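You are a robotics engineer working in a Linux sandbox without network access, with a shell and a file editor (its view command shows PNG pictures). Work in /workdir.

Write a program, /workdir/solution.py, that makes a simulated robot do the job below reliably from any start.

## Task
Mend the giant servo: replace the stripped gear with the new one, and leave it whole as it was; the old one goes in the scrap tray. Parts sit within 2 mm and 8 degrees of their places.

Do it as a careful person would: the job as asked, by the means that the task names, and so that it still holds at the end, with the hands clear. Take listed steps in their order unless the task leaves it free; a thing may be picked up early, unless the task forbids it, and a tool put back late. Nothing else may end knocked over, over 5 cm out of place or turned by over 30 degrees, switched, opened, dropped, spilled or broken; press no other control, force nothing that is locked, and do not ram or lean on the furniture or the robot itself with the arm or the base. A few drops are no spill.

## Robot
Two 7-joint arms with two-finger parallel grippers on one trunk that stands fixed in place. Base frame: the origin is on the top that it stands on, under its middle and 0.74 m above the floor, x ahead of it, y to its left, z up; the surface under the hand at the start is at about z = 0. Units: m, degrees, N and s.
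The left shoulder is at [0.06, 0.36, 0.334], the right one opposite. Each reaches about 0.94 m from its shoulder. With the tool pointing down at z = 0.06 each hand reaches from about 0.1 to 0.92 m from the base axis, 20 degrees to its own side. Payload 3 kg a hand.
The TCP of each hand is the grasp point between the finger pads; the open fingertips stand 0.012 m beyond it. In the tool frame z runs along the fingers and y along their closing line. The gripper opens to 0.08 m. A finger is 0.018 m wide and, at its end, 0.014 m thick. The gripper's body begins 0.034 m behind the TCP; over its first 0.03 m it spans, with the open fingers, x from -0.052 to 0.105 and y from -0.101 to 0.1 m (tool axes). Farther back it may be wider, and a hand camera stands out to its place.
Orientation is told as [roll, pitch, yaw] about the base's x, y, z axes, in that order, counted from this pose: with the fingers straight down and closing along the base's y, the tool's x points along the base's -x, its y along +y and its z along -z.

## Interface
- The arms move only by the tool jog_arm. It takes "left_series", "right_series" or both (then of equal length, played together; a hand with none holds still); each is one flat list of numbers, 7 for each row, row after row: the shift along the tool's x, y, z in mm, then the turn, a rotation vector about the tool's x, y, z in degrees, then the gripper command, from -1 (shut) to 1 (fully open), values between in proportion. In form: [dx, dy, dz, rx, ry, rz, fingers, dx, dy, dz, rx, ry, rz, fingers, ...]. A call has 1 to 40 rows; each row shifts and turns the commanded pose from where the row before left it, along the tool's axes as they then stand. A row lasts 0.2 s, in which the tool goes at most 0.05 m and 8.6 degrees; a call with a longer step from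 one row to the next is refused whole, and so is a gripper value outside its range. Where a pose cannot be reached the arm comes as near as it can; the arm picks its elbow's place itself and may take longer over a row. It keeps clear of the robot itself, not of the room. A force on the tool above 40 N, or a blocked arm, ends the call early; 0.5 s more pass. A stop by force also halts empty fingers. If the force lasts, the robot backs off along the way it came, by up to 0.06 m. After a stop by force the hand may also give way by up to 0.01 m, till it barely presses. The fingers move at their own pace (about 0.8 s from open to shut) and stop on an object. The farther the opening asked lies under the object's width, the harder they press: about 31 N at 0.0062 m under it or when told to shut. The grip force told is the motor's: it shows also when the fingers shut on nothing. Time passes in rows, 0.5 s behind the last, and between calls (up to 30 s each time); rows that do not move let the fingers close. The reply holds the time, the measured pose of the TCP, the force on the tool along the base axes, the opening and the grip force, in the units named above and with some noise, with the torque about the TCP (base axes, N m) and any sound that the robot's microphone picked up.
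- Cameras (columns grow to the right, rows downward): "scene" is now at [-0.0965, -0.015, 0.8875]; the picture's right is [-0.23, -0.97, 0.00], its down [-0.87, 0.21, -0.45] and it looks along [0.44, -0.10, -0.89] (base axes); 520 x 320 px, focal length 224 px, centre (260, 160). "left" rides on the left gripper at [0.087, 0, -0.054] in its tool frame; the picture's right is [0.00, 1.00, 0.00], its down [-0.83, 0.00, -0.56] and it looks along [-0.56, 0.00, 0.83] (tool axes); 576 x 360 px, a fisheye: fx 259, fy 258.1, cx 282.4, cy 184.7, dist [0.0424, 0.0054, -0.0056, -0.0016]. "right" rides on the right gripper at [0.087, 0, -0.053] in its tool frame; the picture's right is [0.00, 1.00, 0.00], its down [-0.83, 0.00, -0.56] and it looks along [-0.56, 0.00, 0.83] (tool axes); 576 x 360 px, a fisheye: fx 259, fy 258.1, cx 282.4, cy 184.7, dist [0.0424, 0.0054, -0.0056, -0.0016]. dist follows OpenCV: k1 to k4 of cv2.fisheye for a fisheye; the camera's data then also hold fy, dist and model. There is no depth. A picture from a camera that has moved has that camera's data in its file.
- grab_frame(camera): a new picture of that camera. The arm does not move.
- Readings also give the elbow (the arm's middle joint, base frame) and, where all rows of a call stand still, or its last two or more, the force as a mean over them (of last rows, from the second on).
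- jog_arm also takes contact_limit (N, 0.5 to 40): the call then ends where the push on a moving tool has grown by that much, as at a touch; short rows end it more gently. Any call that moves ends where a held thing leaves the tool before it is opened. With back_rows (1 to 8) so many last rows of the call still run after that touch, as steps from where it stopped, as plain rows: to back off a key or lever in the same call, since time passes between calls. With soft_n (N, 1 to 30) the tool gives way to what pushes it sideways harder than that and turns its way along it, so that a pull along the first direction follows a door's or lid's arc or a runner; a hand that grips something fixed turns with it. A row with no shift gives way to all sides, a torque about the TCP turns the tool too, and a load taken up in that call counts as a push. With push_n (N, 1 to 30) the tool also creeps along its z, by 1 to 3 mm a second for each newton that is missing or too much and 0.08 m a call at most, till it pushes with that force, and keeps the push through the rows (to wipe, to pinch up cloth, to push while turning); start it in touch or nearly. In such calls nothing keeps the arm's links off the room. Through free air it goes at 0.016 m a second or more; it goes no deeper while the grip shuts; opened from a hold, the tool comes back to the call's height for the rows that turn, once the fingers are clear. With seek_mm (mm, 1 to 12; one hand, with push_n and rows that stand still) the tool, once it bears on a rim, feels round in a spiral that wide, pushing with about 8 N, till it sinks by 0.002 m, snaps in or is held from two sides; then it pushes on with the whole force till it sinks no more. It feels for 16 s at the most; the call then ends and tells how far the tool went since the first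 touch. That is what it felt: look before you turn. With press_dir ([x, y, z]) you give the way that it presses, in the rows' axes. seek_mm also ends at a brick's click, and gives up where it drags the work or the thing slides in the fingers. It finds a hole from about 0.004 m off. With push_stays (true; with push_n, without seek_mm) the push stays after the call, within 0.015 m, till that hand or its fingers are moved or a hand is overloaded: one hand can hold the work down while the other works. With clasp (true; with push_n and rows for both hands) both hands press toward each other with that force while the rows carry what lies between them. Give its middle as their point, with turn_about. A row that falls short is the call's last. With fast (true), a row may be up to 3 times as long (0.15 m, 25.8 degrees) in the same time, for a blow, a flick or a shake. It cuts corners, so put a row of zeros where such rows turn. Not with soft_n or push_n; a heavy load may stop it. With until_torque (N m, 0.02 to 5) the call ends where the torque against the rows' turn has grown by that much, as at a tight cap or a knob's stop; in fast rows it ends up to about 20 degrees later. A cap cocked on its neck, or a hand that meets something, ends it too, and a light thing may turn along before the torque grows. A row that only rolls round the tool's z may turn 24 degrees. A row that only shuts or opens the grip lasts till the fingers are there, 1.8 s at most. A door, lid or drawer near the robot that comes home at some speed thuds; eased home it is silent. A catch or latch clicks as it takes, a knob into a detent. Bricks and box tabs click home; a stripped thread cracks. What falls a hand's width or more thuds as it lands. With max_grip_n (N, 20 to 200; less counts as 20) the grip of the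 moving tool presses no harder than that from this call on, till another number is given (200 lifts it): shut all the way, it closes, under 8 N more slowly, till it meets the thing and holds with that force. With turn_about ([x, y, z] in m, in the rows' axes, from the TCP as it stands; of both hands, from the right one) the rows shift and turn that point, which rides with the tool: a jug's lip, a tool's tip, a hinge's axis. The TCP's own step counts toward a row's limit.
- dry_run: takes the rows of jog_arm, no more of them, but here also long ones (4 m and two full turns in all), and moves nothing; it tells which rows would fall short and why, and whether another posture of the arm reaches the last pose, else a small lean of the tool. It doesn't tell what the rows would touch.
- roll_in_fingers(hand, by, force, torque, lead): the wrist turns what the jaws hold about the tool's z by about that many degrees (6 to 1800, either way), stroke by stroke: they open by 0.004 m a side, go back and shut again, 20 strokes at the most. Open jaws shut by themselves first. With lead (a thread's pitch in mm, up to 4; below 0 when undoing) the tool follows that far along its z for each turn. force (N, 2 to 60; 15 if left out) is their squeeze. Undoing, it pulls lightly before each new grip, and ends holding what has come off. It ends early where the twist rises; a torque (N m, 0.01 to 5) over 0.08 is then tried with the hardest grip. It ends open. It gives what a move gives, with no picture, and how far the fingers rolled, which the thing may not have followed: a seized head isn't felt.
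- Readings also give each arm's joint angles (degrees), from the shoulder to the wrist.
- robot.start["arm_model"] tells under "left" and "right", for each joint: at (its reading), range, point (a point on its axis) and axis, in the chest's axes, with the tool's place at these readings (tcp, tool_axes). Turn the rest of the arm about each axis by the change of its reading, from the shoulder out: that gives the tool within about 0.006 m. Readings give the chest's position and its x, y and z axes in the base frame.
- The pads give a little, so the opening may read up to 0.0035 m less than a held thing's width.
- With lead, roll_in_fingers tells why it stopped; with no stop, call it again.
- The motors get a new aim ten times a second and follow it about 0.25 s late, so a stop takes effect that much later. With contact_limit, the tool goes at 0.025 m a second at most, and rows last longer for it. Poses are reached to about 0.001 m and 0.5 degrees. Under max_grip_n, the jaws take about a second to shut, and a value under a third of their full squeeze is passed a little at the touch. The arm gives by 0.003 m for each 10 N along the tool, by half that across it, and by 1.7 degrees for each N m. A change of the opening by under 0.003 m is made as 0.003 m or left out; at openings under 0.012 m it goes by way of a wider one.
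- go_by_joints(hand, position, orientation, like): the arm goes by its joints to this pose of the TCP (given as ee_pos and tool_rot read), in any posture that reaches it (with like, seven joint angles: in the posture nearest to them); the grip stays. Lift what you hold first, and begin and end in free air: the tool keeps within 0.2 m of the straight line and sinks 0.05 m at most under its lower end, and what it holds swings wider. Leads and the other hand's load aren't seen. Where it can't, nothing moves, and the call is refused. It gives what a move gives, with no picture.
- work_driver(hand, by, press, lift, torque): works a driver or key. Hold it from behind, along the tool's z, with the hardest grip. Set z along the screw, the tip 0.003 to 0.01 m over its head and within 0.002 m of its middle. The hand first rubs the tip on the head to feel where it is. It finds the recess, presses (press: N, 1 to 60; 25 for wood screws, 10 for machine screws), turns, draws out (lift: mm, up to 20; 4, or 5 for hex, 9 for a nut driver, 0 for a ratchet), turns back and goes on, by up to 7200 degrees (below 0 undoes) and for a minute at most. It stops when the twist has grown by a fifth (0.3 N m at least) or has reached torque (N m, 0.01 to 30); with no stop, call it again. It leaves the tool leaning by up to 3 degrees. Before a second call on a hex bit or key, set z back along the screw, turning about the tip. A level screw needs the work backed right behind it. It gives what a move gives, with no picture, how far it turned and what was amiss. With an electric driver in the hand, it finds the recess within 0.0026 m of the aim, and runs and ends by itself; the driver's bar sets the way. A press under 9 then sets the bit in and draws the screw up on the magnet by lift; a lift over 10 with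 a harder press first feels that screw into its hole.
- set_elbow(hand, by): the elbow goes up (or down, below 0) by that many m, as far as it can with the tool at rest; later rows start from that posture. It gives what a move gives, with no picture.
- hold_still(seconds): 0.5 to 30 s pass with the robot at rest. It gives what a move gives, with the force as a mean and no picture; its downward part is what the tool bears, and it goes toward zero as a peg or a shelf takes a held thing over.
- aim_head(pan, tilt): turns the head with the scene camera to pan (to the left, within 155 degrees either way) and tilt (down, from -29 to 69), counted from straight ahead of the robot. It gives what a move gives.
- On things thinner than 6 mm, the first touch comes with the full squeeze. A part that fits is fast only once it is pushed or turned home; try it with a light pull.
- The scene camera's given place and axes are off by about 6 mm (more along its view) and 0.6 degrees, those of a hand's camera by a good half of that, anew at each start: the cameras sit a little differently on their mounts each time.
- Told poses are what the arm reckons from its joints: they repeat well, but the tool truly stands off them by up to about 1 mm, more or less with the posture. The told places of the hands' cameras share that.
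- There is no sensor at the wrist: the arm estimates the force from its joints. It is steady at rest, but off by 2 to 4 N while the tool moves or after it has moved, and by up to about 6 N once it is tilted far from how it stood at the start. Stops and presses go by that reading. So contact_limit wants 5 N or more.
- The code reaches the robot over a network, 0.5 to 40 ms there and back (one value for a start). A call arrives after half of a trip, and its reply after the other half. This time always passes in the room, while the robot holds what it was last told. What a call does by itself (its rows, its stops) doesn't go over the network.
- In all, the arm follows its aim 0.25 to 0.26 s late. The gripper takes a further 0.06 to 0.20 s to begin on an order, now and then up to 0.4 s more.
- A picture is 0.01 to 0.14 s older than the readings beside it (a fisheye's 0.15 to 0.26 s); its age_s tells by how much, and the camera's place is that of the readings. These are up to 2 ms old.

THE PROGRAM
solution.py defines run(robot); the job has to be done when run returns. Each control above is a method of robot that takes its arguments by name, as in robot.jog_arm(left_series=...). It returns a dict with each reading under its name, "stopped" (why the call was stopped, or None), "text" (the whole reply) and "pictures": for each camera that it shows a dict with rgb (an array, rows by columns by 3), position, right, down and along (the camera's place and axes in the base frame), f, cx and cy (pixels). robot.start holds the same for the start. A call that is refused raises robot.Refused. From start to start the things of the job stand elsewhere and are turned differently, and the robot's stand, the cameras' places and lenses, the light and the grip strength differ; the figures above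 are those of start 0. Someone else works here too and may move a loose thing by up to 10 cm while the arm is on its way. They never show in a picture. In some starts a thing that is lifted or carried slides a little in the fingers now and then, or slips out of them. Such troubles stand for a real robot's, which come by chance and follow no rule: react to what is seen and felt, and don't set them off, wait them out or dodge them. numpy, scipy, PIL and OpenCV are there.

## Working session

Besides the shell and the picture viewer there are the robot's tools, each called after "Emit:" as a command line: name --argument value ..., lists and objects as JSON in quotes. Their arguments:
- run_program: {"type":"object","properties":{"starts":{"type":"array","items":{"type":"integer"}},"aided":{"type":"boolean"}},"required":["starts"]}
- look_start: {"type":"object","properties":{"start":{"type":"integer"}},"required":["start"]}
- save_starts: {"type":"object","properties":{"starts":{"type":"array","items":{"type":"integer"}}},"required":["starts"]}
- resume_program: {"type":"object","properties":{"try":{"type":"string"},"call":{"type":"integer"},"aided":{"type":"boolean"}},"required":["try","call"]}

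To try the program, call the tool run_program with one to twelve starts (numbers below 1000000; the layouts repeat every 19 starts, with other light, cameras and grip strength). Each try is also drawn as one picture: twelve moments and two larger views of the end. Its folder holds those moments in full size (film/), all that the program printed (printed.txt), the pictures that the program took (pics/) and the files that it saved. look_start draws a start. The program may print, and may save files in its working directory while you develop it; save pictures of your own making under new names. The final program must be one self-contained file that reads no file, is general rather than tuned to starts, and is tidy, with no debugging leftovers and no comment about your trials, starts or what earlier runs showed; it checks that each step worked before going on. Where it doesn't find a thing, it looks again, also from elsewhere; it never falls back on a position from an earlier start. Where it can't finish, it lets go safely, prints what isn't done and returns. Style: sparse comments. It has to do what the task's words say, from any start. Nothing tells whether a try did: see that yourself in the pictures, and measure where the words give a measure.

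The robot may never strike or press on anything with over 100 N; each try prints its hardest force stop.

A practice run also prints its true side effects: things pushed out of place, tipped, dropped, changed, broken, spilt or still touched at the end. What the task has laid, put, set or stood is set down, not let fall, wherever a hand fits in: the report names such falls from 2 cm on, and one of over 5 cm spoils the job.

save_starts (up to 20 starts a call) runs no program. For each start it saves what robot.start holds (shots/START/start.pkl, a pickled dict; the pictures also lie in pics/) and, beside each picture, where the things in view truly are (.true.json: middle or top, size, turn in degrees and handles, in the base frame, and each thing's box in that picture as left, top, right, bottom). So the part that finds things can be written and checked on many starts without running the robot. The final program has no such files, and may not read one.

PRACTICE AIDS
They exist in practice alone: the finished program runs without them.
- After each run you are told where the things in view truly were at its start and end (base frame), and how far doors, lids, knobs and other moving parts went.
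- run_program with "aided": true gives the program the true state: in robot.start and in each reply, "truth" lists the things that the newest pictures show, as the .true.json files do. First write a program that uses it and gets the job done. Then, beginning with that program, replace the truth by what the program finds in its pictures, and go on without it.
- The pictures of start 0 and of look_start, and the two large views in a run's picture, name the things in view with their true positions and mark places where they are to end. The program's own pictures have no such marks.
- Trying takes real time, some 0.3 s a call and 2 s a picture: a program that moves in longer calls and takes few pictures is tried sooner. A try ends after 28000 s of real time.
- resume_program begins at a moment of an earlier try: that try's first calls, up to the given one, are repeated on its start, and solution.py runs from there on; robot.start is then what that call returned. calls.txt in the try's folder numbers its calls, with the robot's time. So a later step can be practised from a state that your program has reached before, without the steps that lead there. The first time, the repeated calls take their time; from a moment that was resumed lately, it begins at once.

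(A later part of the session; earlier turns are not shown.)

```bash
cd /workdir; cat dev/c_job.py
```

```text
class Part:
    """A part of the servo. Its pose is that of the middle of its underside; None if not known."""

    def __init__(self, name, seat, shape, colour, width, grip, waist, outline=None):
        self.name, self.seat, self.shape, self.colour = name, seat, shape, colour
        self.width, self.grip, self.waist, self.outline = width, grip, waist, outline
        self.points = shape.rims[::3, :3]
        self.height = self.points[:, 2].max()
        self.round = isinstance(shape, Turned)
        self.seated = True
        self.pose = self.last_seen = self.hold = None
        self.twist = 0.0

    def middle(self, pose):
        return place(pose, self.height / 2 * UP)

    def bounds(self, pose):
        """The upright box around it: middle, half sizes and top."""
        points = place(pose, self.points)
        low, high = points.min(0), points.max(0)
        return pose_at(*(low + high) / 2), (high - low)[:2] / 2, high[2]

    def measure(self, view, pose):
        """Its exact pose near the given one in a close view, and whether it surely shows."""
        if self.outline:
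            found, met, _ = fit_outlines([view], [(self.outline, self.colour)], pose, (12, 6, 3, 2))
            sure = met > 0.4
        else:
            found, strength = find_teeth(view, pose, 2 * self.waist, 8)
            met, sure = strength, strength > 9.5
        print("    measure", self.name, found - pose, round(float(met), 2))
        return pose_at(*found[:3], pose[3] if self.round else found[3]), sure


def gear(name, seat, colour):
    shape = Turned([(14.2, 0, 5), (5.8, 5, 10)], [(1.5, 0), (1.5, 10)])
    return Part(name, seat, shape, colour, 26.4, 13.2, 2.5)


SHUT = [(drum(15.85, 107.2, 113.0, -PIN_GAP), red), (block(36.6, 17.15, 69.4, 97.0), blue)]
LEANS = (0, 10, -10, 20, -20, 30)


class Job:
    def __init__(self, robot):
        self.robot = robot
        self.hand, self.helper = Hand(robot, "right"), Hand(robot, "left")
        self.wheel = Part("wheel", (-PIN_GAP, 101), Turned([(8, 0, 6.2), (15.85, 6.2, 12.5)], [(4.6, 0)]),
                          red, 30.8, 14, 9.3, drum(15.85, 6.2, 12.0))
        self.cover = Part("cover", (0, 69), Shell(36.6, 17.15, 28),
                          blue, 34.6, 18, 14, block(36.6, 17.15, 0.4, 28.0))
        self.output = Part("output gear", (-PIN_GAP, 85), Turned([(14.2, 0, 6), (4.5, 6, 22)], [(1.5, 0)]),
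                           grey, 26.4, 13.2, 3)
        self.brass = gear("brass gear", (0, 79), yellow)
        self.old = gear("stripped gear", (PIN_GAP, 74), brown)
        self.new = gear("new gear", (PIN_GAP, 74), white)
        self.new.seated = False
        self.parts = [self.wheel, self.cover, self.output, self.brass, self.old, self.new]
        self.board = self.servo = self.tray = self.pin = self.landmark = self.first_sight = None
        self.blocked = []
        self.steps = [("take off", part, self.park) for part in self.parts[:4]]
        self.steps.append(("scrap", self.old, self.scrap))
        self.steps += [("fit", part, self.fit) for part in [self.new] + self.parts[3::-1]]

    def seat(self, part):
        return shifted(self.servo, part.seat[0], z=part.seat[1])

    def in_tray(self, part):
        middle = part.middle(part.pose)
        return within(self.tray, np.subtract(TRAY, 3), middle) and middle[2] < 38

    def placed(self, skip=None):
        """The parts whose places are known, with their poses."""
        return [(part, self.seat(part) if part.seated else part.pose) for part in self.parts
                if part is not skip and (part.seated or part.pose is not None)]

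    def solids(self):
        return [(self.board, BOARD, MAT), (self.servo, PLATE, 27), (self.servo, (37, 18), 74)]

    def ground(self, margin, skip=None):
        """Gives the height of what stands at any points, with a slope for all beyond the board."""
        blocks = [*self.solids(), (self.servo, (49, 16), 58), (self.servo, (23, 4), 91)]
        blocks += [] if self.pin is None else [(self.pin, (6, 6), self.pin[2] + 15)]
        blocks += [part.bounds(pose) for part, pose in self.placed(skip)]

        def height(points):
            x, y, _ = unplace(self.board, points).T
            tops = [np.clip(3 * np.maximum(x - BOARD[0] - 10, np.abs(y) - BOARD[1] - 30), 0, 280)]
            tops += [top * within(pose, np.add(half, margin), points) for pose, half, top in blocks]
            if self.tray is not None:
                hollow = within(self.tray, np.subtract(TRAY, margin), points)
                tops.append((38 - 19 * hollow) * within(self.tray, np.add(TRAY, margin), points))
            return np.max(tops, 0)

        return height

    def awkwardness(self, hand, margin=4, skip=None):
        """Gives a cost of aims that is zero where the hand is within reach and clear of everything."""
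        hull, ground = hand.hull(), self.ground(margin, skip)

        def cost(aim):
            points = place(aim, hull)
            clash = np.clip(ground(points) - points[:, 2], 0, 30).sum()
            clash += 30 * np.sum(apart(points, hand.other_shoulder) < 100 + margin)
            repeats = sum(apart(aim, old) < 25 and aim[2] < old[2] and abs(wrapped(aim[3] - old[3])) < 25
                          for old in self.blocked)
            return clash + 20 * hand.cramp(aim) + 100 * repeats

        return cost

    def travel(self, hand, goal, pace=25):
        """Goes to the goal, or as near above it as is safe, no higher than it has to."""
        hull, ground = hand.hull(), self.ground(5)
        room = 22 if len(hand.load) and np.ptp(hand.load, axis=0).max() > 50 else 12

        def floor(aim):
            points = place(aim, hull)
            return aim[2] + room + np.max(ground(points) - points[:, 2])

        start, goal = hand.aim.copy(), hand.wound(goal)
        goal[2] = max(goal[2], floor(goal))
        count = int(np.abs(goal - start).max() / 7) + 2
        cruise = max(floor(aim) for aim in np.linspace(start, goal, count))
        corners = [pose_at(*aim[:2], max(aim[2], cruise), *aim[3:]) for aim in (start, goal)]
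        hand.go(*corners, goal, pace=pace)
        hand.raise_elbow()

    def look_from(self, aim):
        """A picture from the aim, or from as near to it as the arm gets."""
        aim, hand = aim.copy(), self.hand
        hand.untangle()
        reach = apart(aim, hand.shoulder)
        aim[:2] += (aim[:2] - hand.shoulder[:2]) * (np.clip(reach, 320, 730) / reach - 1)
        self.travel(hand, aim, 40)
        return hand.look()

    def survey(self, ahead=0, aside=0):
        return self.look_from(shifted(self.board, ahead - 10, aside, z=320))

    def find_servo(self):
        """Finds servo, board and tray, and learns how the hand's camera sits."""
        hand = self.hand
        guess = spot_servo(View(self.robot.start["pictures"]["scene"]))
        for x, y in (330, 0), (330, 200), (380, -200), (450, 0), (330, 100):
            aim = pose_at(x, y, 330) if guess is None else pose_at(guess[0] + 30, guess[1], 330)
            hand.go(pose_at(*hand.aim[:2], max(hand.aim[2], 330), *hand.aim[3:]), aim, pace=45)
            view = hand.look()
            guess = spot_servo(view)
            if guess is None:
                continue
            self.servo, strength = spot_box(view, shifted(guess, z=27), 24, PLATE, range(-36, 37, 3))
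            self.servo[2] = 0
            self.board, _ = spot_box(view, pose_at(*guess[:2], MAT), 150, BOARD, range(-20, 21, 2))
            self.note("rough", guess, self.servo, strength, self.board, _)
            if strength < 0.5:
                guess = None
                continue
            stations = (-120, 25, 145), (0, -20, 145), (120, 25, 145), (0, 0, 200), (0, 30, 145)
            views = [self.look_from(shifted(shifted(self.servo, turn=turn), ahead, z=z))
                     for turn, ahead, z in stations]
            self.servo, met, mount = fit_outlines(views, SHUT, self.servo, (20, 14, 8, 4, 2.5, 2), True)
            self.note("servo", self.servo, met, mount)
            if met > 0.5:
                hand.mount, self.landmark = mount, Landmark(views[-1], self.servo)
                view.remount(mount)
                return self.spot_tray(view)
        raise Hopeless("the servo is not to be found")

    def check_servo(self):
        for _ in range(3):
            view = self.look_from(shifted(self.servo, 30, z=145))
            pose, match = self.landmark.follow(view, self.servo)
            self.note("servo", pose, match)
            if match > 0.55:
                self.servo = pose
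                return view
            plate = shifted(self.servo, z=27)
            self.servo = shifted(spot_box(self.survey(), plate, 120, PLATE, range(-60, 61, 3))[0], z=0)
        raise Hopeless("the servo is not to be found")

    def spot_tray(self, view):
        def allowed(points):
            return within(self.board, BOARD, points) & (apart(points, self.servo) > 75)

        self.tray, _ = spot_box(view, shifted(self.board, z=37), 320, TRAY, range(-90, 90, 10), allowed)

    def check_tray(self):
        for aside in (0, -150, 150):
            view = self.look_from(pose_at(self.tray[0] + 50, self.tray[1], 150))
            self.tray, strength = spot_box(view, self.tray, 24, TRAY, range(-9, 10, 3))
            self.note("tray", self.tray, strength)
            if strength > 0.5:
                return
            self.spot_tray(self.survey(0, aside))
        raise Hopeless("the scrap tray is not to be found")

    def leads(self, part, view):
        """Spots of a survey where something of the part's colour has turned up, best first."""
        points = place(self.board, grid(220, 420, 2, 7))
        rgb = view.at(points, view.balanced(self.board))
        sights = [relief(rgb)]
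        if self.first_sight is None:
            self.first_sight = sights[0]
        elif self.pin is not None:
            sights.append(sights[0] - self.first_sight)
        odd = np.abs(sights).max(-1).min(0)
        crisp = np.hypot(*np.gradient(sights, axis=(1, 2))).max(-1).min(0)
        known = [(shifted(self.servo, z=88), np.array([41, 19]), 0)]
        known += [other.bounds(pose) for other, pose in self.placed()]
        unknown = 1 - 0.6 * np.any([within(pose, half + 5, view.cast(points, pose[2])) for pose, half, _ in known], 0)
        likely, size = part.colour(rgb) * ramp(odd, 0.04, 0.2), 18 if part.round else 36
        score = disc_mean(likely * unknown, size / 3)
        score *= ramp(disc_mean(ramp(crisp, 0.02, 0.06) * unknown, size / 2), -0.2, 0.5)
        score *= 0.6 + 0.4 * within(self.board, BOARD, points) - 0.3 * within(self.servo, np.add(PLATE, 15), points)
        if part.last_seen is not None:
            score *= 1 - ramp(apart(points, part.last_seen), 0, 1000)
        for _ in range(4):
            spot = points[peak(score)]
            self.note("lead", part.name, spot, score.max())
            if score.max() < 0.06:
                return
            yield np.average(points, (0, 1), likely * (apart(points, spot) < 1.2 * size) + 1e-12)
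            score *= apart(points, spot) > size + 14

    def suspects(self, part):
        """Groups of spots at which the part may be, the likeliest first."""
        for ahead, aside in (0, 0), (40, -160), (40, 160), (-50, 0):
            view = self.survey(ahead, aside)
            for spot in self.leads(part, view):
                line = [view.cast(spot, z) for z in (57, 87, 112)]
                yield [spot] + [point for point in line if within(self.servo, (65, 35), point)]
            if ahead == 0:
                yield [place(self.servo, [along, 0, 92]) for along in (-PIN_GAP, PIN_GAP)]
                yield [place(self.tray, [0, across, -10]) for across in (-15, 15)]
                if self.pin is not None:
                    yield [place(self.pin, 5 * UP)]

    def possible(self, part, pose):
        """Whether the part could rest so: on something, and not within anything."""
        points = place(pose, part.points)
        sunk = [within(at, np.subtract(half, 3), points) & (points[:, 2] < top - 4) for at, half, top in self.solids()]
        twins = [np.linalg.norm(part.middle(pose) - other.middle(at)) < 4
                 for other, at in self.placed() if other.round == part.round]
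        return np.any(sunk, 0).mean() < 0.02 and np.min(points[:, 2] - self.ground(3)(points)) < 14 and not any(twins)

    def examine(self, part, spots):
        """Looks for the part at these spots from three sides; True if it is there."""
        hand, centre, part.pose = self.hand, np.mean(spots, 0), None
        above = shifted(self.board, *np.clip(unplace(self.board, centre)[:2], (-150, -330), (90, 330)))
        views = [self.look_from(pose_at(*above[:2], centre[2] + 100, hand.easy_yaw(above) + turn))
                 for turn in (-120, 0, 120)]
        fits = [match_shape(views, part.shape, spot) for spot in spots]
        for _, pose, share in sorted(fits, key=lambda entry: -entry[0]):
            inner = (0.7 * place(pose, part.points) + 0.3 * part.middle(pose))[None]
            tint = np.mean([part.colour(view.at(inner, view.balanced(self.board))) for view in views])
            self.note("examined", part.name, part.middle(pose), tilt(pose), share, tint, bool(self.possible(part, pose)), self.true(part.name))
            doubtful = not within(self.board, BOARD, pose[:3]) or any(apart(old, pose) < 25 for old in self.blocked)
            if share > part.shape.least_share + 0.11 * doubtful and tint > 0.35 and self.possible(part, pose):
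                part.pose = self.rested(part, pose)
                return True
        return False

    def rested(self, part, pose):
        """The pose made level, and put down on the board or table, where it nearly is so."""
        middle, lean = part.middle(pose), tilt(pose)
        if not 10 < lean < 168:
            heading = self.servo[3] if part.round else bearing(turning(pose)[:, 0])
            pose = pose_at(0, 0, 0, heading, 0, 180 * (lean > 90))
            pose[:3] = middle - part.middle(pose)
        gap = place(pose, part.points)[:, 2].min() - MAT * within(self.board, BOARD, middle)
        return pose - pose_at(0, 0, gap * (gap < 2.5))

    def search(self, part):
        """Finds a part anew, wherever and however it lies."""
        for spots in self.suspects(part):
            with suppress(Trouble):
                if self.examine(part, spots):
                    seat = self.seat(part)
                    part.seated = (np.linalg.norm(part.pose[:3] - seat[:3]) < 2.5 and tilt(part.pose) < 1
                                   and (part.round or abs(wrapped(part.pose[3] - seat[3])) < 5))
                    return
        raise Hopeless("the " + part.name + " is not to be found")

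    def grip(self, part, aim, width, slack=2.5):
        hand = self.hand
        hand.opening = width + 15
        self.travel(hand, aim)
        hand.settle(aim, (1, 1, 0))
        touched = hand.lower(aim[2], 10, 3)
        if hand.at[2] > aim[2] + 2.5:
< truncated lines 293-307 >
...- part.width) > 2.5:
            raise Trouble("the " + part.name + " is not in the fingers")

    def best_grip(self, part, width, points, yaws, extra, leans=LEANS):
        """The aim that puts the pads at one of the points with most room and least lean; its awkwardness."""
        self.hand.opening, aims = width + 15, []
        awkward = self.awkwardness(self.hand, skip=part)
        for point, yaw, lean in product(points, yaws, leans):
            aim = pose_at(*point, yaw, lean)
            aim[:2] -= (turning(aim) @ [np.clip(lean / 4, -5, 5), 0, -12])[:2]
            aim[2] -= (turning(aim) @ [9 * np.sign(lean), 0, -12])[2] + 12
            aims.append(aim)
        aim = self.hand.choose(aims, lambda aim: awkward(aim) + extra(aim) + aim[4] ** 2 / 10
                               + abs(wrapped(aim[3] - self.servo[3])) / 20)
        return (None, np.inf) if aim is None else (aim, awkward(aim))

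    def take_off(self, part):
        hand = self.hand
        self.check_servo()
        part.pose, part.twist = self.seat(part), 0.0
        self.grip(part, shifted(part.pose, z=part.pose[2] + part.grip), part.width)
        if part is self.cover:
            self.unsnap()
        part.seated = False
        hand.rise(hand.aim[2] + 16, 3)
        self.check_hold(part)

    def unsnap(self):
        """Rocks the cover under a pull too light to lift the servo."""
        hand = self.hand
        base = pose_at(*hand.aim[:2], hand.at[2], *hand.aim[3:])
        for k in range(12):
            pull = 2.5 + 0.15 * k
            hand.jog([base + pose_at(0, 0, pull, roll=(0, 2.5, -2.5)[k % 3])])
            self.note("rock", k, hand.at - base, hand.force, hand.heard)
            if "pop" in hand.heard or k % 3 == 0 and hand.at[2] - base[2] > 0.8 * pull:
                return hand.go(base + pose_at(0, 0, pull))
        hand.go(base)
        raise Trouble("the cover does not come off")

    def fetch(self, part, fresh):
        """Takes a part that lies the right way up, after a close look; False if there is no room."""
        turns = range(0, 360, 15) if part.round else (0, 180)
        yaws = np.add(turns, self.servo[3] if part.round else part.pose[3])
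        aim, awkward = self.best_grip(part, part.width, [place(part.pose, part.grip * UP)], yaws,
                                      lambda aim: 0 if part.round else abs(wrapped(aim[3] - part.pose[3])) / 4)
        if awkward > 150:
            return False
        close, sure = shifted(aim, 62, z=part.pose[2] + 50), False
        if not (fresh and self.hand.cramp(close)) and self.hand.reaches(close):
            pose, sure = part.measure(self.look_from(close), part.pose)
        if sure:
            aim, part.pose = aim + pose - part.pose, pose
        elif not fresh:
            raise Trouble("the " + part.name + " is not where it was")
        part.twist = 0.0 if part.round else wrapped(aim[3] - part.pose[3])
        self.grip(part, aim, part.width)
        self.hand.rise(aim[2] + 14, 3)
        self.check_hold(part)
        return True

    def resting_aim(self, hand, spot, yaw, lean):
        aim = pose_at(*spot[:2], 0, yaw, lean)
        aim[2] = spot[2] - place(aim, hand.hull())[:, 2].min()
        return aim

    def set_down(self, hand, part, aim):
        """Lowers the part till it rests, and lets go."""
        if aim is None:
            raise Trouble("the place for the " + part.name + " is out of reach")
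        self.travel(hand, aim)
        holding = hand.width
        touched = hand.lower(aim[2] - 6, 7)
        self.note("down", touched, hand.at - aim, hand.width)
        if min(holding, hand.width) < 3:
            raise Trouble("the " + part.name + " is not in the fingers")
        if hand.at[2] > aim[2] + 8 and not any(apart(aim, old) < 80 for old in self.blocked[-2:]):
            self.blocked.append(hand.at)
            raise Trouble("something is in the way of the " + part.name)
        part.last_seen = hand.at
        hand.release()

    def lay_aside(self, hand, part, lean, turns=(0, 180)):
        """Sets what the hand holds on the nearest spot of the board with room to take it again."""
        awkward, later = self.awkwardness(hand, 14), self.awkwardness(self.hand)
        aims = [self.resting_aim(hand, shifted(self.board, ahead, aside), self.servo[3] + turn, lean)
                for ahead in (35, 5, -25) for aside in range(-245, 246, 10) for turn in turns]

        def cost(aim):
            plain = pose_at(*aim[:2], MAT + part.grip, self.servo[3])
            return (10 * awkward(aim) + later(plain) + 5 * later(shifted(plain, 62, z=160))
                    + apart(aim, hand.aim) + abs(wrapped(aim[3] - hand.easy_yaw(aim))))

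        self.set_down(hand, part, hand.choose(aims, cost))

    def park(self, part, turns=(0, 180)):
        self.lay_aside(self.hand, part, self.hand.aim[4], turns)
        at = part.last_seen
        part.pose = pose_at(*place(at, part.hold)[:2], MAT, at[3] - part.twist)

    def scrap(self, part):
        hand = self.hand
        aims = [self.resting_aim(hand, shifted(self.tray, z=19), self.tray[3] + turn, lean)
                for turn in (0, 180) for lean in LEANS]
        self.set_down(hand, part, hand.choose(aims, lambda aim: 20 * hand.cramp(aim) + abs(aim[4] - hand.aim[4])
                                              + abs(wrapped(aim[3])) / 5))
        self.check_tray()
        if not (self.examine(part, [place(self.tray, -12 * UP)]) and self.in_tray(part)):
            raise Trouble("the " + part.name + " is not in the tray")

    def fit(self, part):
        """Puts the held part on its seat, feeling for it if need be, and presses snaps home."""
        hand = self.hand
        seat = self.seat(part)
        aim = pose_at(*seat[:4], hand.aim[4])
        aim[:3] -= turning(aim) @ part.hold
        self.travel(hand, aim)
        hand.settle(aim, (1, 1, 0))
        self.check_hold(part)
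        hand.heard = ""
        if not hand.lower(aim[2] - 8, 8, 2.5):
            raise Trouble("there is no seat under the " + part.name)
        for _ in range(3):
            self.note("insert", 0, hand.at - aim, hand.force)
            self.check_hold(part)
            stalled = hand.at[2]
            if stalled < aim[2] + 2.5:
                break
            hand.seek()
            if hand.at[2] > stalled - 1.5:
                break
        if part.outline:
            hand.lower(hand.at[2] - 14, 27, 1)
            self.note("press", hand.at - aim, hand.force, hand.heard)
        self.check_hold(part)
        if not ("snap" in hand.heard if part.outline else hand.at[2] < aim[2] + 4):
            raise Trouble("the " + part.name + " does not go on")
        hand.load = hand.load[:0]
        part.seated, part.last_seen = True, seat
        hand.open(part.width + 12)
        hand.rise(hand.aim[2] + 20)
        view = self.check_servo()
        seat = self.seat(part)
        pose, sure = part.measure(view, seat)
        if apart(pose, seat) > 1.5 or part.outline and not sure:
            raise Trouble("the " + part.name + " is not on its seat")

    def hand_over(self, part):
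        """Turns a part over by passing it to the other hand; False if there is no room to take it."""
        hand, helper = self.hand, self.helper
        depth, hold = min(12, part.height - 1.5), 11.5 if part.round else 28
        yaws = np.add(range(0, 360, 15) if part.round else (0, 180), part.pose[3])
        aim, awkward = self.best_grip(part, part.width, [place(part.pose, (depth - 12) * UP)], yaws, lambda aim: 0, [0])
        if awkward > 50:
            return False
        self.grip(part, aim, part.width)
        hand.rise(aim[2] + 14, 3)
        self.travel(hand, pose_at(450, -120, 400))
        hand.go(pose_at(450, 50, 400, 0, 60, 90))
        self.check_hold(part)
        meeting = pose_at(*hand.at[:3], 0, -30 if part.round else 60, -90) + pose_at(0, hold + 12 - depth, 0)
        helper.opening = part.width + 16
        helper.go(pose_at(450, 300, 400), meeting + pose_at(0, 50, 0), pace=40)
        helper.settle(meeting, (1, 0, 1))
        helper.go(meeting, pace=6)
        helper.settle(meeting)
        helper.open(0)
        self.note("both", hand.at, helper.at, hand.force, helper.force, hand.width, helper.width)
        if abs(helper.width - part.width) < 2.5:
            hand.load, helper.load = hand.load[:0], part.points - hold * UP
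            hand.open(part.width + 16)
        else:
            helper.open(80)
        helper.go(meeting + pose_at(0, 50, 0), pace=10)
        helper.go(pose_at(450, 300, 400))
        hand.go(pose_at(450, -120, 400), pace=40)
        if not len(helper.load):
            raise Trouble("the other hand did not get the " + part.name)
        helper.go(shifted(self.board, 0, 120, z=300))
        self.lay_aside(helper, part, 0)
        helper.withdraw()
        return True

    def relay(self, part):
        """Takes a part in any way there is room for, and lays it free and as level as the hand can."""
        axes, heights = turning(part.pose), place(part.pose, part.points)[:, 2]
        point = place(part.pose, part.waist * UP)
        point[2] = max(heights.min() + 13.5, heights.max() - 20, point[2] + 5 * part.round)
        up = axes[:, 2] * (1 if tilt(part.pose) < 140 else -1)
        if not part.round:
            slope = np.abs(axes[2, :2])
            sides = [(axes[:, k], (73, part.width)[k]) for k in (0, 1) if slope[k] < slope.min() + 0.2]
        else:
            ways = np.radians(bearing(up) + (np.arange(0, 180, 30) if up[2] > 0.85 else np.array([90])))
            sides = [(np.array([np.cos(way), np.sin(way), 0]), part.width) for way in ways]

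        def level_lean(aim):
            ahead, _, high = up @ turning(pose_at(*aim[:4]))
            return aim[4] + np.degrees(np.arctan2(-ahead, high))

        def extra(aim):
            lean = level_lean(aim)
            return 3 * max(lean - 60, -10 - lean, 0) + 6 * np.linalg.norm(aim[:3] - point)

        options = []
        for side, width in sides:
            points = [point + lift * UP + slide * np.cross(side, UP) for lift in (0, 3) for slide in (0, -5, 5)]
            aim, awkward = self.best_grip(part, width, points, bearing(side) + np.array([-90, 90]), extra)
            if aim is not None:
                options.append((awkward + extra(aim), aim, width))
        if not options:
            raise Trouble("the " + part.name + " is out of reach")
        _, aim, width = min(options, key=lambda option: option[0])
        self.note("tip", aim, level_lean(aim), _)
        self.grip(part, aim, width, width - 4)
        self.hand.rise(aim[2] + 14, 3)
        lean = np.clip(level_lean(aim), -10, 60)
        self.lay_aside(self.hand, part, lean, (90, 270) if width > part.width and lean < 31 else (0, 180))

    def make_room(self, part):
        """Parks elsewhere a part that was in the way of the fingers; True if there is one."""
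        if any(apart(old, part.pose) < 30 for old in self.blocked):
            for other, pose in self.placed(part):
                middle, half, _ = other.bounds(pose)
                near = within(middle, half + 12, place(part.pose, part.points)).any()
                if near and not other.seated and tilt(pose) < 1 and other is not self.old:
                    self.bring(other, self.park)
                    part.pose = None
                    return True
        return False

    def let_go(self, hand, part):
        """Frees the fingers, setting down what they still hold."""
        for _ in range(3):
            if len(hand.load) and hand.width > 3 and not part.seated:
                hand.rise(hand.aim[2] + 16, 3)
                with suppress(Trouble):
                    self.lay_aside(hand, part, hand.aim[4])
        part.last_seen, hand.load = hand.at, hand.load[:0]
        hand.open(max(hand.width + 10, 45))
        hand.rise(max(hand.aim[2] + 30, 130))

    def free_hands(self, part):
        if apart(self.helper.aim, self.helper.rest) > 5:
            self.let_go(self.helper, part)
            self.helper.withdraw()
        self.let_go(self.hand, part)

    def recover(self, part):
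        self.free_hands(part)
        part.pose, part.seated = None, False
        self.check_servo()
        if part is self.old:
            self.check_tray()

    def attempt(self, part, deliver):
        """Delivers the part (True), or else gets it nearer to lying free and the right way."""
        fresh = part.pose is None and not part.seated
        if fresh:
            self.search(part)
            if part is self.old and self.in_tray(part):
                return True
        if part.seated:
            self.take_off(part)
        elif not (tilt(part.pose) < 1 and self.fetch(part, fresh)):
            if not (tilt(part.pose) > 179 and self.hand_over(part) or self.make_room(part)):
                self.relay(part)
            return False
        if abs(part.twist) > 90:
            self.park(part, (90, 270))
            return False
        deliver(part)
        return True

    def bring(self, part, deliver):
        """Picks a part up and delivers it, looking for it anew after each mishap."""
        upset, self.blocked = False, []
        for _ in range(14):
            try:
                if upset:
                    self.recover(part)
                upset = False
                if self.attempt(part, deliver):
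                    return
            except Trouble as trouble:
                print("Trying again:", trouble)
                self.note("SLIP", part.name, str(trouble), self.hand.at)
                upset = True
        raise Hopeless("the " + part.name + " could not be brought to its place")

    def get_ready(self):
        for _ in range(3):
            with suppress(Trouble):
                self.helper.withdraw()
                self.hand.raise_elbow()
                self.find_servo()
                self.search(self.new)
                self.check_tray()
                self.pin = self.new.pose
                return
        raise Hopeless("the arm does not get around the board")

    def mend(self):
        self.get_ready()
        while self.steps:
            self.bring(*self.steps[0][1:])
            del self.steps[0]
        self.steps.append(("scrap", self.old, self.scrap))
        self.old.pose = None
        spot = next(self.leads(self.old, self.survey()), None)
        if spot is None or not within(self.tray, TRAY, spot):
            self.bring(self.old, self.scrap)


def run(robot):
    job = Job(robot)
    try:
        job.mend()
        print("Done: the servo is whole with the new gear in it, and the stripped gear is in the tray.")
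    except (Trouble, Hopeless, robot.Refused) as trouble:
        print(f"Not done, as {trouble}:", ", ".join(f"{verb} the {part.name}" for verb, part, _ in job.steps))
        with suppress(Trouble, robot.Refused):
            job.free_hands(job.steps[0][1])
    with suppress(Trouble, robot.Refused):
        job.hand.withdraw()
```

```bash
cd /workdir; sed -n 285,310p dev/c_job.py; cat dev/b_hand.py; cat dev/wrap.py
```

```text
    def grip(self, part, aim, width, slack=2.5):
        hand = self.hand
        hand.opening = width + 15
        self.travel(hand, aim)
        hand.settle(aim, (1, 1, 0))
        touched = hand.lower(aim[2], 10, 3)
        if hand.at[2] > aim[2] + 2.5:
            self.blocked.append(hand.at)
            raise Trouble("something is in the way of the fingers")
        hand.settle(aim, (1, 1, not touched))
        hand.heard = ""
        hand.open(0)
        self.note("gripped", hand.at, unplace(hand.at, part.pose[:3]), hand.width, hand.force)
        if not width - slack < hand.width < width + 2.5:
            self.blocked.append(hand.at + pose_at(0, 0, 2))
            raise Trouble("the fingers did not get the " + part.name)
        part.hold = unplace(hand.at, part.pose[:3]) * [1, 0, 1]
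        hand.load = unplace(hand.at, place(part.pose, part.points))
        part.pose = None

    def check_hold(self, part):
        if abs(self.hand.width - part.width) > 2.5:
            raise Trouble("the " + part.name + " is not in the fingers")

    def best_grip(self, part, width, points, yaws, extra, leans=LEANS):


class Trouble(Exception):
    """The step did not work; looking again and repeating it may help."""


class Hopeless(Exception):
    """Repeating the step will not help."""


def tool_axes(aim):
    return turning(aim) @ np.diag([-1.0, 1.0, -1.0])


class Hand:
    """One arm. Its camera trails the tool, so yaw is also the way the camera faces."""

    def __init__(self, robot, side):
        self.robot, self.side = robot, side
        self.shoulder = np.array([60.0, 360.0 if side == "left" else -360.0, 334.0])
        self.other_shoulder = self.shoulder * [1, -1, 1]
        self.rest = pose_at(600, 420, 430) if side == "left" else pose_at(330, 60, 330)
        self.mount = np.zeros(6)
        self.load = np.zeros((0, 3))
        self.opening = 80.0
        self.heard = ""
        self.aim = np.zeros(6)
        self.read(robot.start)
        self.aim = self.at.copy()

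    def hull(self):
        """Points on the underside of the fingers, their load, the body and the wrist."""
        gap = min(self.opening or self.width, 80) / 2
        slabs = [grid(9, 7, 3, -12) + [0, side * (gap + 7), 0] for side in (-1, 1)]
        slabs += [grid(9, gap + 26, 9, 10), grid(24, 102, 8, 34), grid(80, 32, 8, 40) - [28, 0, 0],
                  grid(60, 60, 20, 130), grid(60, 60, 20, 250)]
        return np.vstack([slab.reshape(-1, 3) for slab in slabs] + [self.load])

    def easy_yaw(self, aim):
        """The yaw at which the last joint is in the middle of its range."""
        return bearing(aim[:3] - self.shoulder) - 45 * np.sign(self.shoulder[1])

    def cramp(self, aim):
        """How much too near, far, twisted, bent back or close to the other arm the wrist would be."""
        wrist = place(aim, 210 * UP)
        reach = np.hypot(max(apart(wrist, self.shoulder) - 88, 0), wrist[2] - self.shoulder[2])
        twist = abs(wrapped(aim[3] - self.easy_yaw(aim)))
        back = apart(aim, self.shoulder) - apart(wrist, self.shoulder)
        crowd = (250 - apart(wrist, self.other_shoulder)) / 10
        return np.maximum([224 - reach, reach - 670, twist - 140, back - 45, crowd], 0).sum()

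    def wound(self, aim):
        easy = self.easy_yaw(aim)
        return pose_at(*aim[:3], easy + wrapped(aim[3] - easy), *aim[4:])

    def read(self, reply):
        turn = np.array(reply[self.side + "_tool_rot"][::-1], float)
        turn[0] += 360 * round((self.aim[3] - turn[0]) / 360)
        self.at = np.r_[1000 * np.array(reply[self.side + "_ee_pos"]), turn]
        self.width = 1000 * reply[self.side + "_gripper_width"]
        self.joints = reply[self.side + "_joint angles"]
        self.elbow = 1000 * np.array(reply[self.side + "_elbow"])
        self.force = np.array(reply[self.side + "_wrist_force"])
        self.stopped = reply.get("stopped")
        self.heard += "".join(s for s in reply.get("text", "").split("\n") if "heard" in s)

    def series(self, aims):
        rows = []
        for last, aim in zip([self.aim, *aims], aims):
            axes = tool_axes(last)
            turn = Rotation.from_matrix(axes.T @ tool_axes(aim)).as_rotvec(degrees=True)
            rows += [*(axes.T @ (aim[:3] - last[:3])), *turn, min(self.opening / 40 - 1, 1)]
        return {self.side + "_series": [float(v) for v in rows]}

    def reaches(self, goal):
        goal = self.wound(goal)
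        above = pose_at(*goal[:2], max(goal[2], self.aim[2], 120), *goal[3:])
        aims = [*np.linspace(self.aim, above, 7)[1:], goal]
        return "fall short" not in self.robot.dry_run(**self.series(aims))["text"]

    def choose(self, aims, cost):
        """The cheapest aim that the arm gets to, or None."""
        return next(filter(self.reaches, sorted(aims, key=cost)[:20]), None)

    def jog(self, aims, **options):
        """Plays one row for each aim; False if the call was stopped."""
        for first in range(0, len(aims), 40):
            some = aims[first:first + 40]
            reply = self.robot.jog_arm(**self.series(some), **options)
            self.aim = some[-1].copy()
            self.read(reply)
            if self.stopped:
                if "as much as was asked" in self.stopped:
                    self.aim[2] = self.at[2]
                else:
                    self.aim = self.at.copy()
                return False
        return True

    def path(self, goals, pace):
        aims, last = [], self.aim
        for goal in goals:
            way = goal - last
            count = int(np.ceil(max(np.linalg.norm(way[:3]) / pace, np.abs(way[3:]).sum() / 8.4)))
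            if count:
                aims += [last + way * k / count for k in range(1, count + 1)] + [goal]
            last = goal
        return aims or [last]

    def go(self, *goals, pace=25):
        for goals in (goals, goals[-1:]):
            aims = self.path(goals, pace)
            if not self.jog(aims + aims[-1:]):
                raise Trouble(self.stopped)
            if np.linalg.norm(self.at[:3] - self.aim[:3]) < 4:
                return
            self.aim = self.at.copy()
        raise Trouble("a place is out of reach")

    def settle(self, goal, axes=(1, 1, 1)):
        """Nudges the aim till the reading is at the goal."""
        for _ in range(3):
            miss = (goal[:3] - self.at[:3]) * axes
            if not 0.4 < np.linalg.norm(miss) < 4:
                break
            self.jog([self.aim + pose_at(*miss)])

    def lower(self, z, limit, pace=2.0):
        """Goes straight down; True if it touches something on the way."""
        goal = pose_at(*self.aim[:2], z, *self.aim[3:])
        return not self.jog(self.path([goal], pace), contact_limit=limit)

    def rise(self, z, pace=8):
        if z > self.aim[2]:
            self.jog(self.path([pose_at(*self.aim[:2], z, *self.aim[3:])], pace))

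    def seek(self):
        down = [float(v) for v in -tool_axes(self.aim)[2]]
        self.jog([self.aim] * 2, push_n=8, seek_mm=5, press_dir=down)
        self.aim = self.at.copy()

    def open(self, width):
        """Moves the fingers, from a little higher if they drag on something."""
        self.opening = width
        for _ in range(3):
            if self.jog([self.aim], max_grip_n=60):
                break
            self.rise(self.aim[2] + 1)

    def release(self):
        """Lets go of its resting load and rises; rocks it off if it clings to a finger."""
        base, width = self.aim.copy(), self.width
        clear = place(self.at, self.load)[:, 2].max() + 18
        for rock in 0, 8, -8:
            self.open(width + 10)
            if rock:
                self.jog([base + pose_at(0, 0, 0, pitch=k) for k in (rock, rock, 0, -rock, -rock, 0)])
            self.rise(clear)
            self.open(0)
            if self.width < 3:
                self.load, self.opening = self.load[:0], 45
                return
            self.lower(base[2] - 3, 7)
            base = self.aim.copy()
        raise Trouble("a part clings to the fingers")

    def raise_elbow(self):
        """Keeps the elbow on top of the arm, from where it tends to wander sideways."""
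        for _ in range(4):
            side = np.cross(UP, place(self.at, 210 * UP) - self.shoulder)
            if abs((self.elbow - self.shoulder) @ side) < 50 * np.linalg.norm(side):
                break
            self.read(self.robot.set_elbow(hand=self.side, by=0.2))

    def withdraw(self):
        """Goes to its resting place and into a plain posture; the right elbow has no room for a straight rise."""
        high = max(self.aim[2], self.rest[2] if self.side == "left" else 150)
        self.go(pose_at(*self.aim[:2], high, *self.aim[3:]), self.rest, pace=45)
        swing = float(bearing(self.rest[:3] - self.shoulder))
        self.read(self.robot.go_by_joints(hand=self.side, position=list(self.rest[:3] / 1000),
                                          orientation=[0, 0, 0], like=[swing, -10, 0, 130, 0, 65, swing]))
        self.aim = self.at.copy()

    def untangle(self):
        if max(abs(self.joints[2]), abs(self.joints[4]), 4 * abs(self.aim[5])) > 80:
            self.withdraw()

    def look(self):
        picture = self.robot.grab_frame(camera=self.side)["pictures"][self.side]
        return View(picture, self.mount)


import json, traceback, builtins
_f = open("dev.txt", "w")


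def print(*a):
    builtins.print(*a, file=_f, flush=True)
    if str(a[0]).startswith(("Not", "Done", "Traceback")):
        builtins.print(*[str(v)[-300:] if str(a[0])[0] != "D" else "Done" for v in a])


np.set_printoptions(precision=2, suppress=True, linewidth=220)
NAMES = ("servo wheel", "gear cover", "output gear", "brass gear", "stripped gear", "new gear", "giant servo", "scrap tray", "giant servo leaflet")


class Spy:
    def __init__(s, robot):
        s.r, s.start, s.Refused, s.n, s.known, s.log, s.last = robot, robot.start, robot.Refused, 0, {}, [], robot.start
        s.see(robot.start)

    def see(s, rep):
        for t in rep.get("truth", []):
            if t["name"] in NAMES and "centre" in t:
                now = [round(1000 * v) for v in t["centre"]] + [t.get("yaw"), t.get("tilt")]
                old = s.known.get(t["name"])
                if old != now:
                    p = np.array(s.last["right_ee_pos"]) * 1000
                    rel = np.array(now[:3]) - p
                    print("      T[%d] %s %s" % (s.n, t["name"], now), "rel %s" % rel.round(1) if np.linalg.norm(rel) < 30 else "")
                s.known[t["name"]] = now

    def __getattr__(s, name):
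        def call(**k):
            rep = getattr(s.r, name)(**k)
            s.n += 1
            if name == "dry_run" and "fall short" in rep["text"]:
                print("      D", rep["text"][:140])
            if "right_ee_pos" in rep and name != "dry_run":
                s.last = rep
                extra = [l[:150] for l in rep["text"].split("\n") if not l.startswith(("left_", "right_", "chest", "head", "clock", "right joints", "left joints", "truth", "stops so far", "hardest press")) and "as much as was asked" not in l and name != "set_elbow"]
                if extra:
                    print("      X[%d] t=%.1f" % (s.n, rep["clock"]), extra)
            s.see(rep)
            s.log.append(dict(n=s.n, call=name, args={a: b for a, b in k.items() if "series" not in a}, truth=dict(s.known),
                              read={a: b for a, b in s.last.items() if a.startswith("right_") or a == "clock"}))
            return rep
        return call


def note(self, *a):
    print("[%d]" % self.robot.n, *[np.round(v, 3) if isinstance(v, (float, np.floating)) else v for v in a])
    self.robot.log[-1].setdefault("notes", []).append([v.tolist() if hasattr(v, "tolist") else v for v in a])


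Job.note = note
LONG = {"wheel": "servo wheel", "cover": "gear cover"}


def fake_search(self, part):
    self.survey()
    t = self.true(LONG.get(part.name, part.name))
    self.note("LIES", t)
    part.pose = pose_at(*t[:2], t[2] - part.height / 2, t[3] + 180)
    if t[4] > 170:
        part.pose = pose_at(*t[:2], t[2] + part.height / 2, t[3] + 180, 0, 180)
    elif t[4] > 7:
        raise RuntimeError("tilted")
    part.seated = np.linalg.norm(part.pose[:3] - self.seat(part)[:3]) < 4 and t[4] < 7 and part is not self.new


def restore(robot, mount):
    job = Job(robot)
    h = job.hand
    h.mount = np.array(mount, float)
    h.opening = h.width
    h.go(pose_at(*h.aim[:2], 200, h.aim[3]), pose_at(340, 60, 320), pace=45)
    h.look()
    s = job.true("giant servo")
    job.servo, job.board = pose_at(s[0], s[1], 0, s[3] + 180), pose_at(s[0] + 40, s[1], MAT)
    job.tray = pose_at(*job.true("scrap tray")[:2], 37)
    job.pin = pose_at(s[0] - 20, s[1] - 150, 25)
    for part in job.parts:
        if LONG.get(part.name, part.name) in robot.known:
            t = job.true(LONG.get(part.name, part.name))
            part.pose = pose_at(*t[:2], t[2] - part.height / 2, t[3] + 180)
            part.seated = t[2] > 60
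    job.note("servo", job.servo, 0, h.mount)
    return job


if not hasattr(Job, "search"):
    Job.search = fake_search
Job.true = lambda self, name: np.array(self.robot.known.get(LONG.get(name, name), []), float)
_run = globals().get("run") or (lambda robot: Job(robot).mend())


def run(robot):
    spy = Spy(robot)
    if "chaos" in globals():
        chaos(spy)
    try:
        _run(spy)
    except Exception:
        print(traceback.format_exc()[-700:])
        try:
            spy.grab_frame(camera="right")
            spy.grab_frame(camera="scene")
        except Exception:
            pass
    print("END t=%.0f calls=%d" % (spy.last["clock"], spy.n), spy.known)
    json.dump(spy.log, open("log.json", "w"))
```

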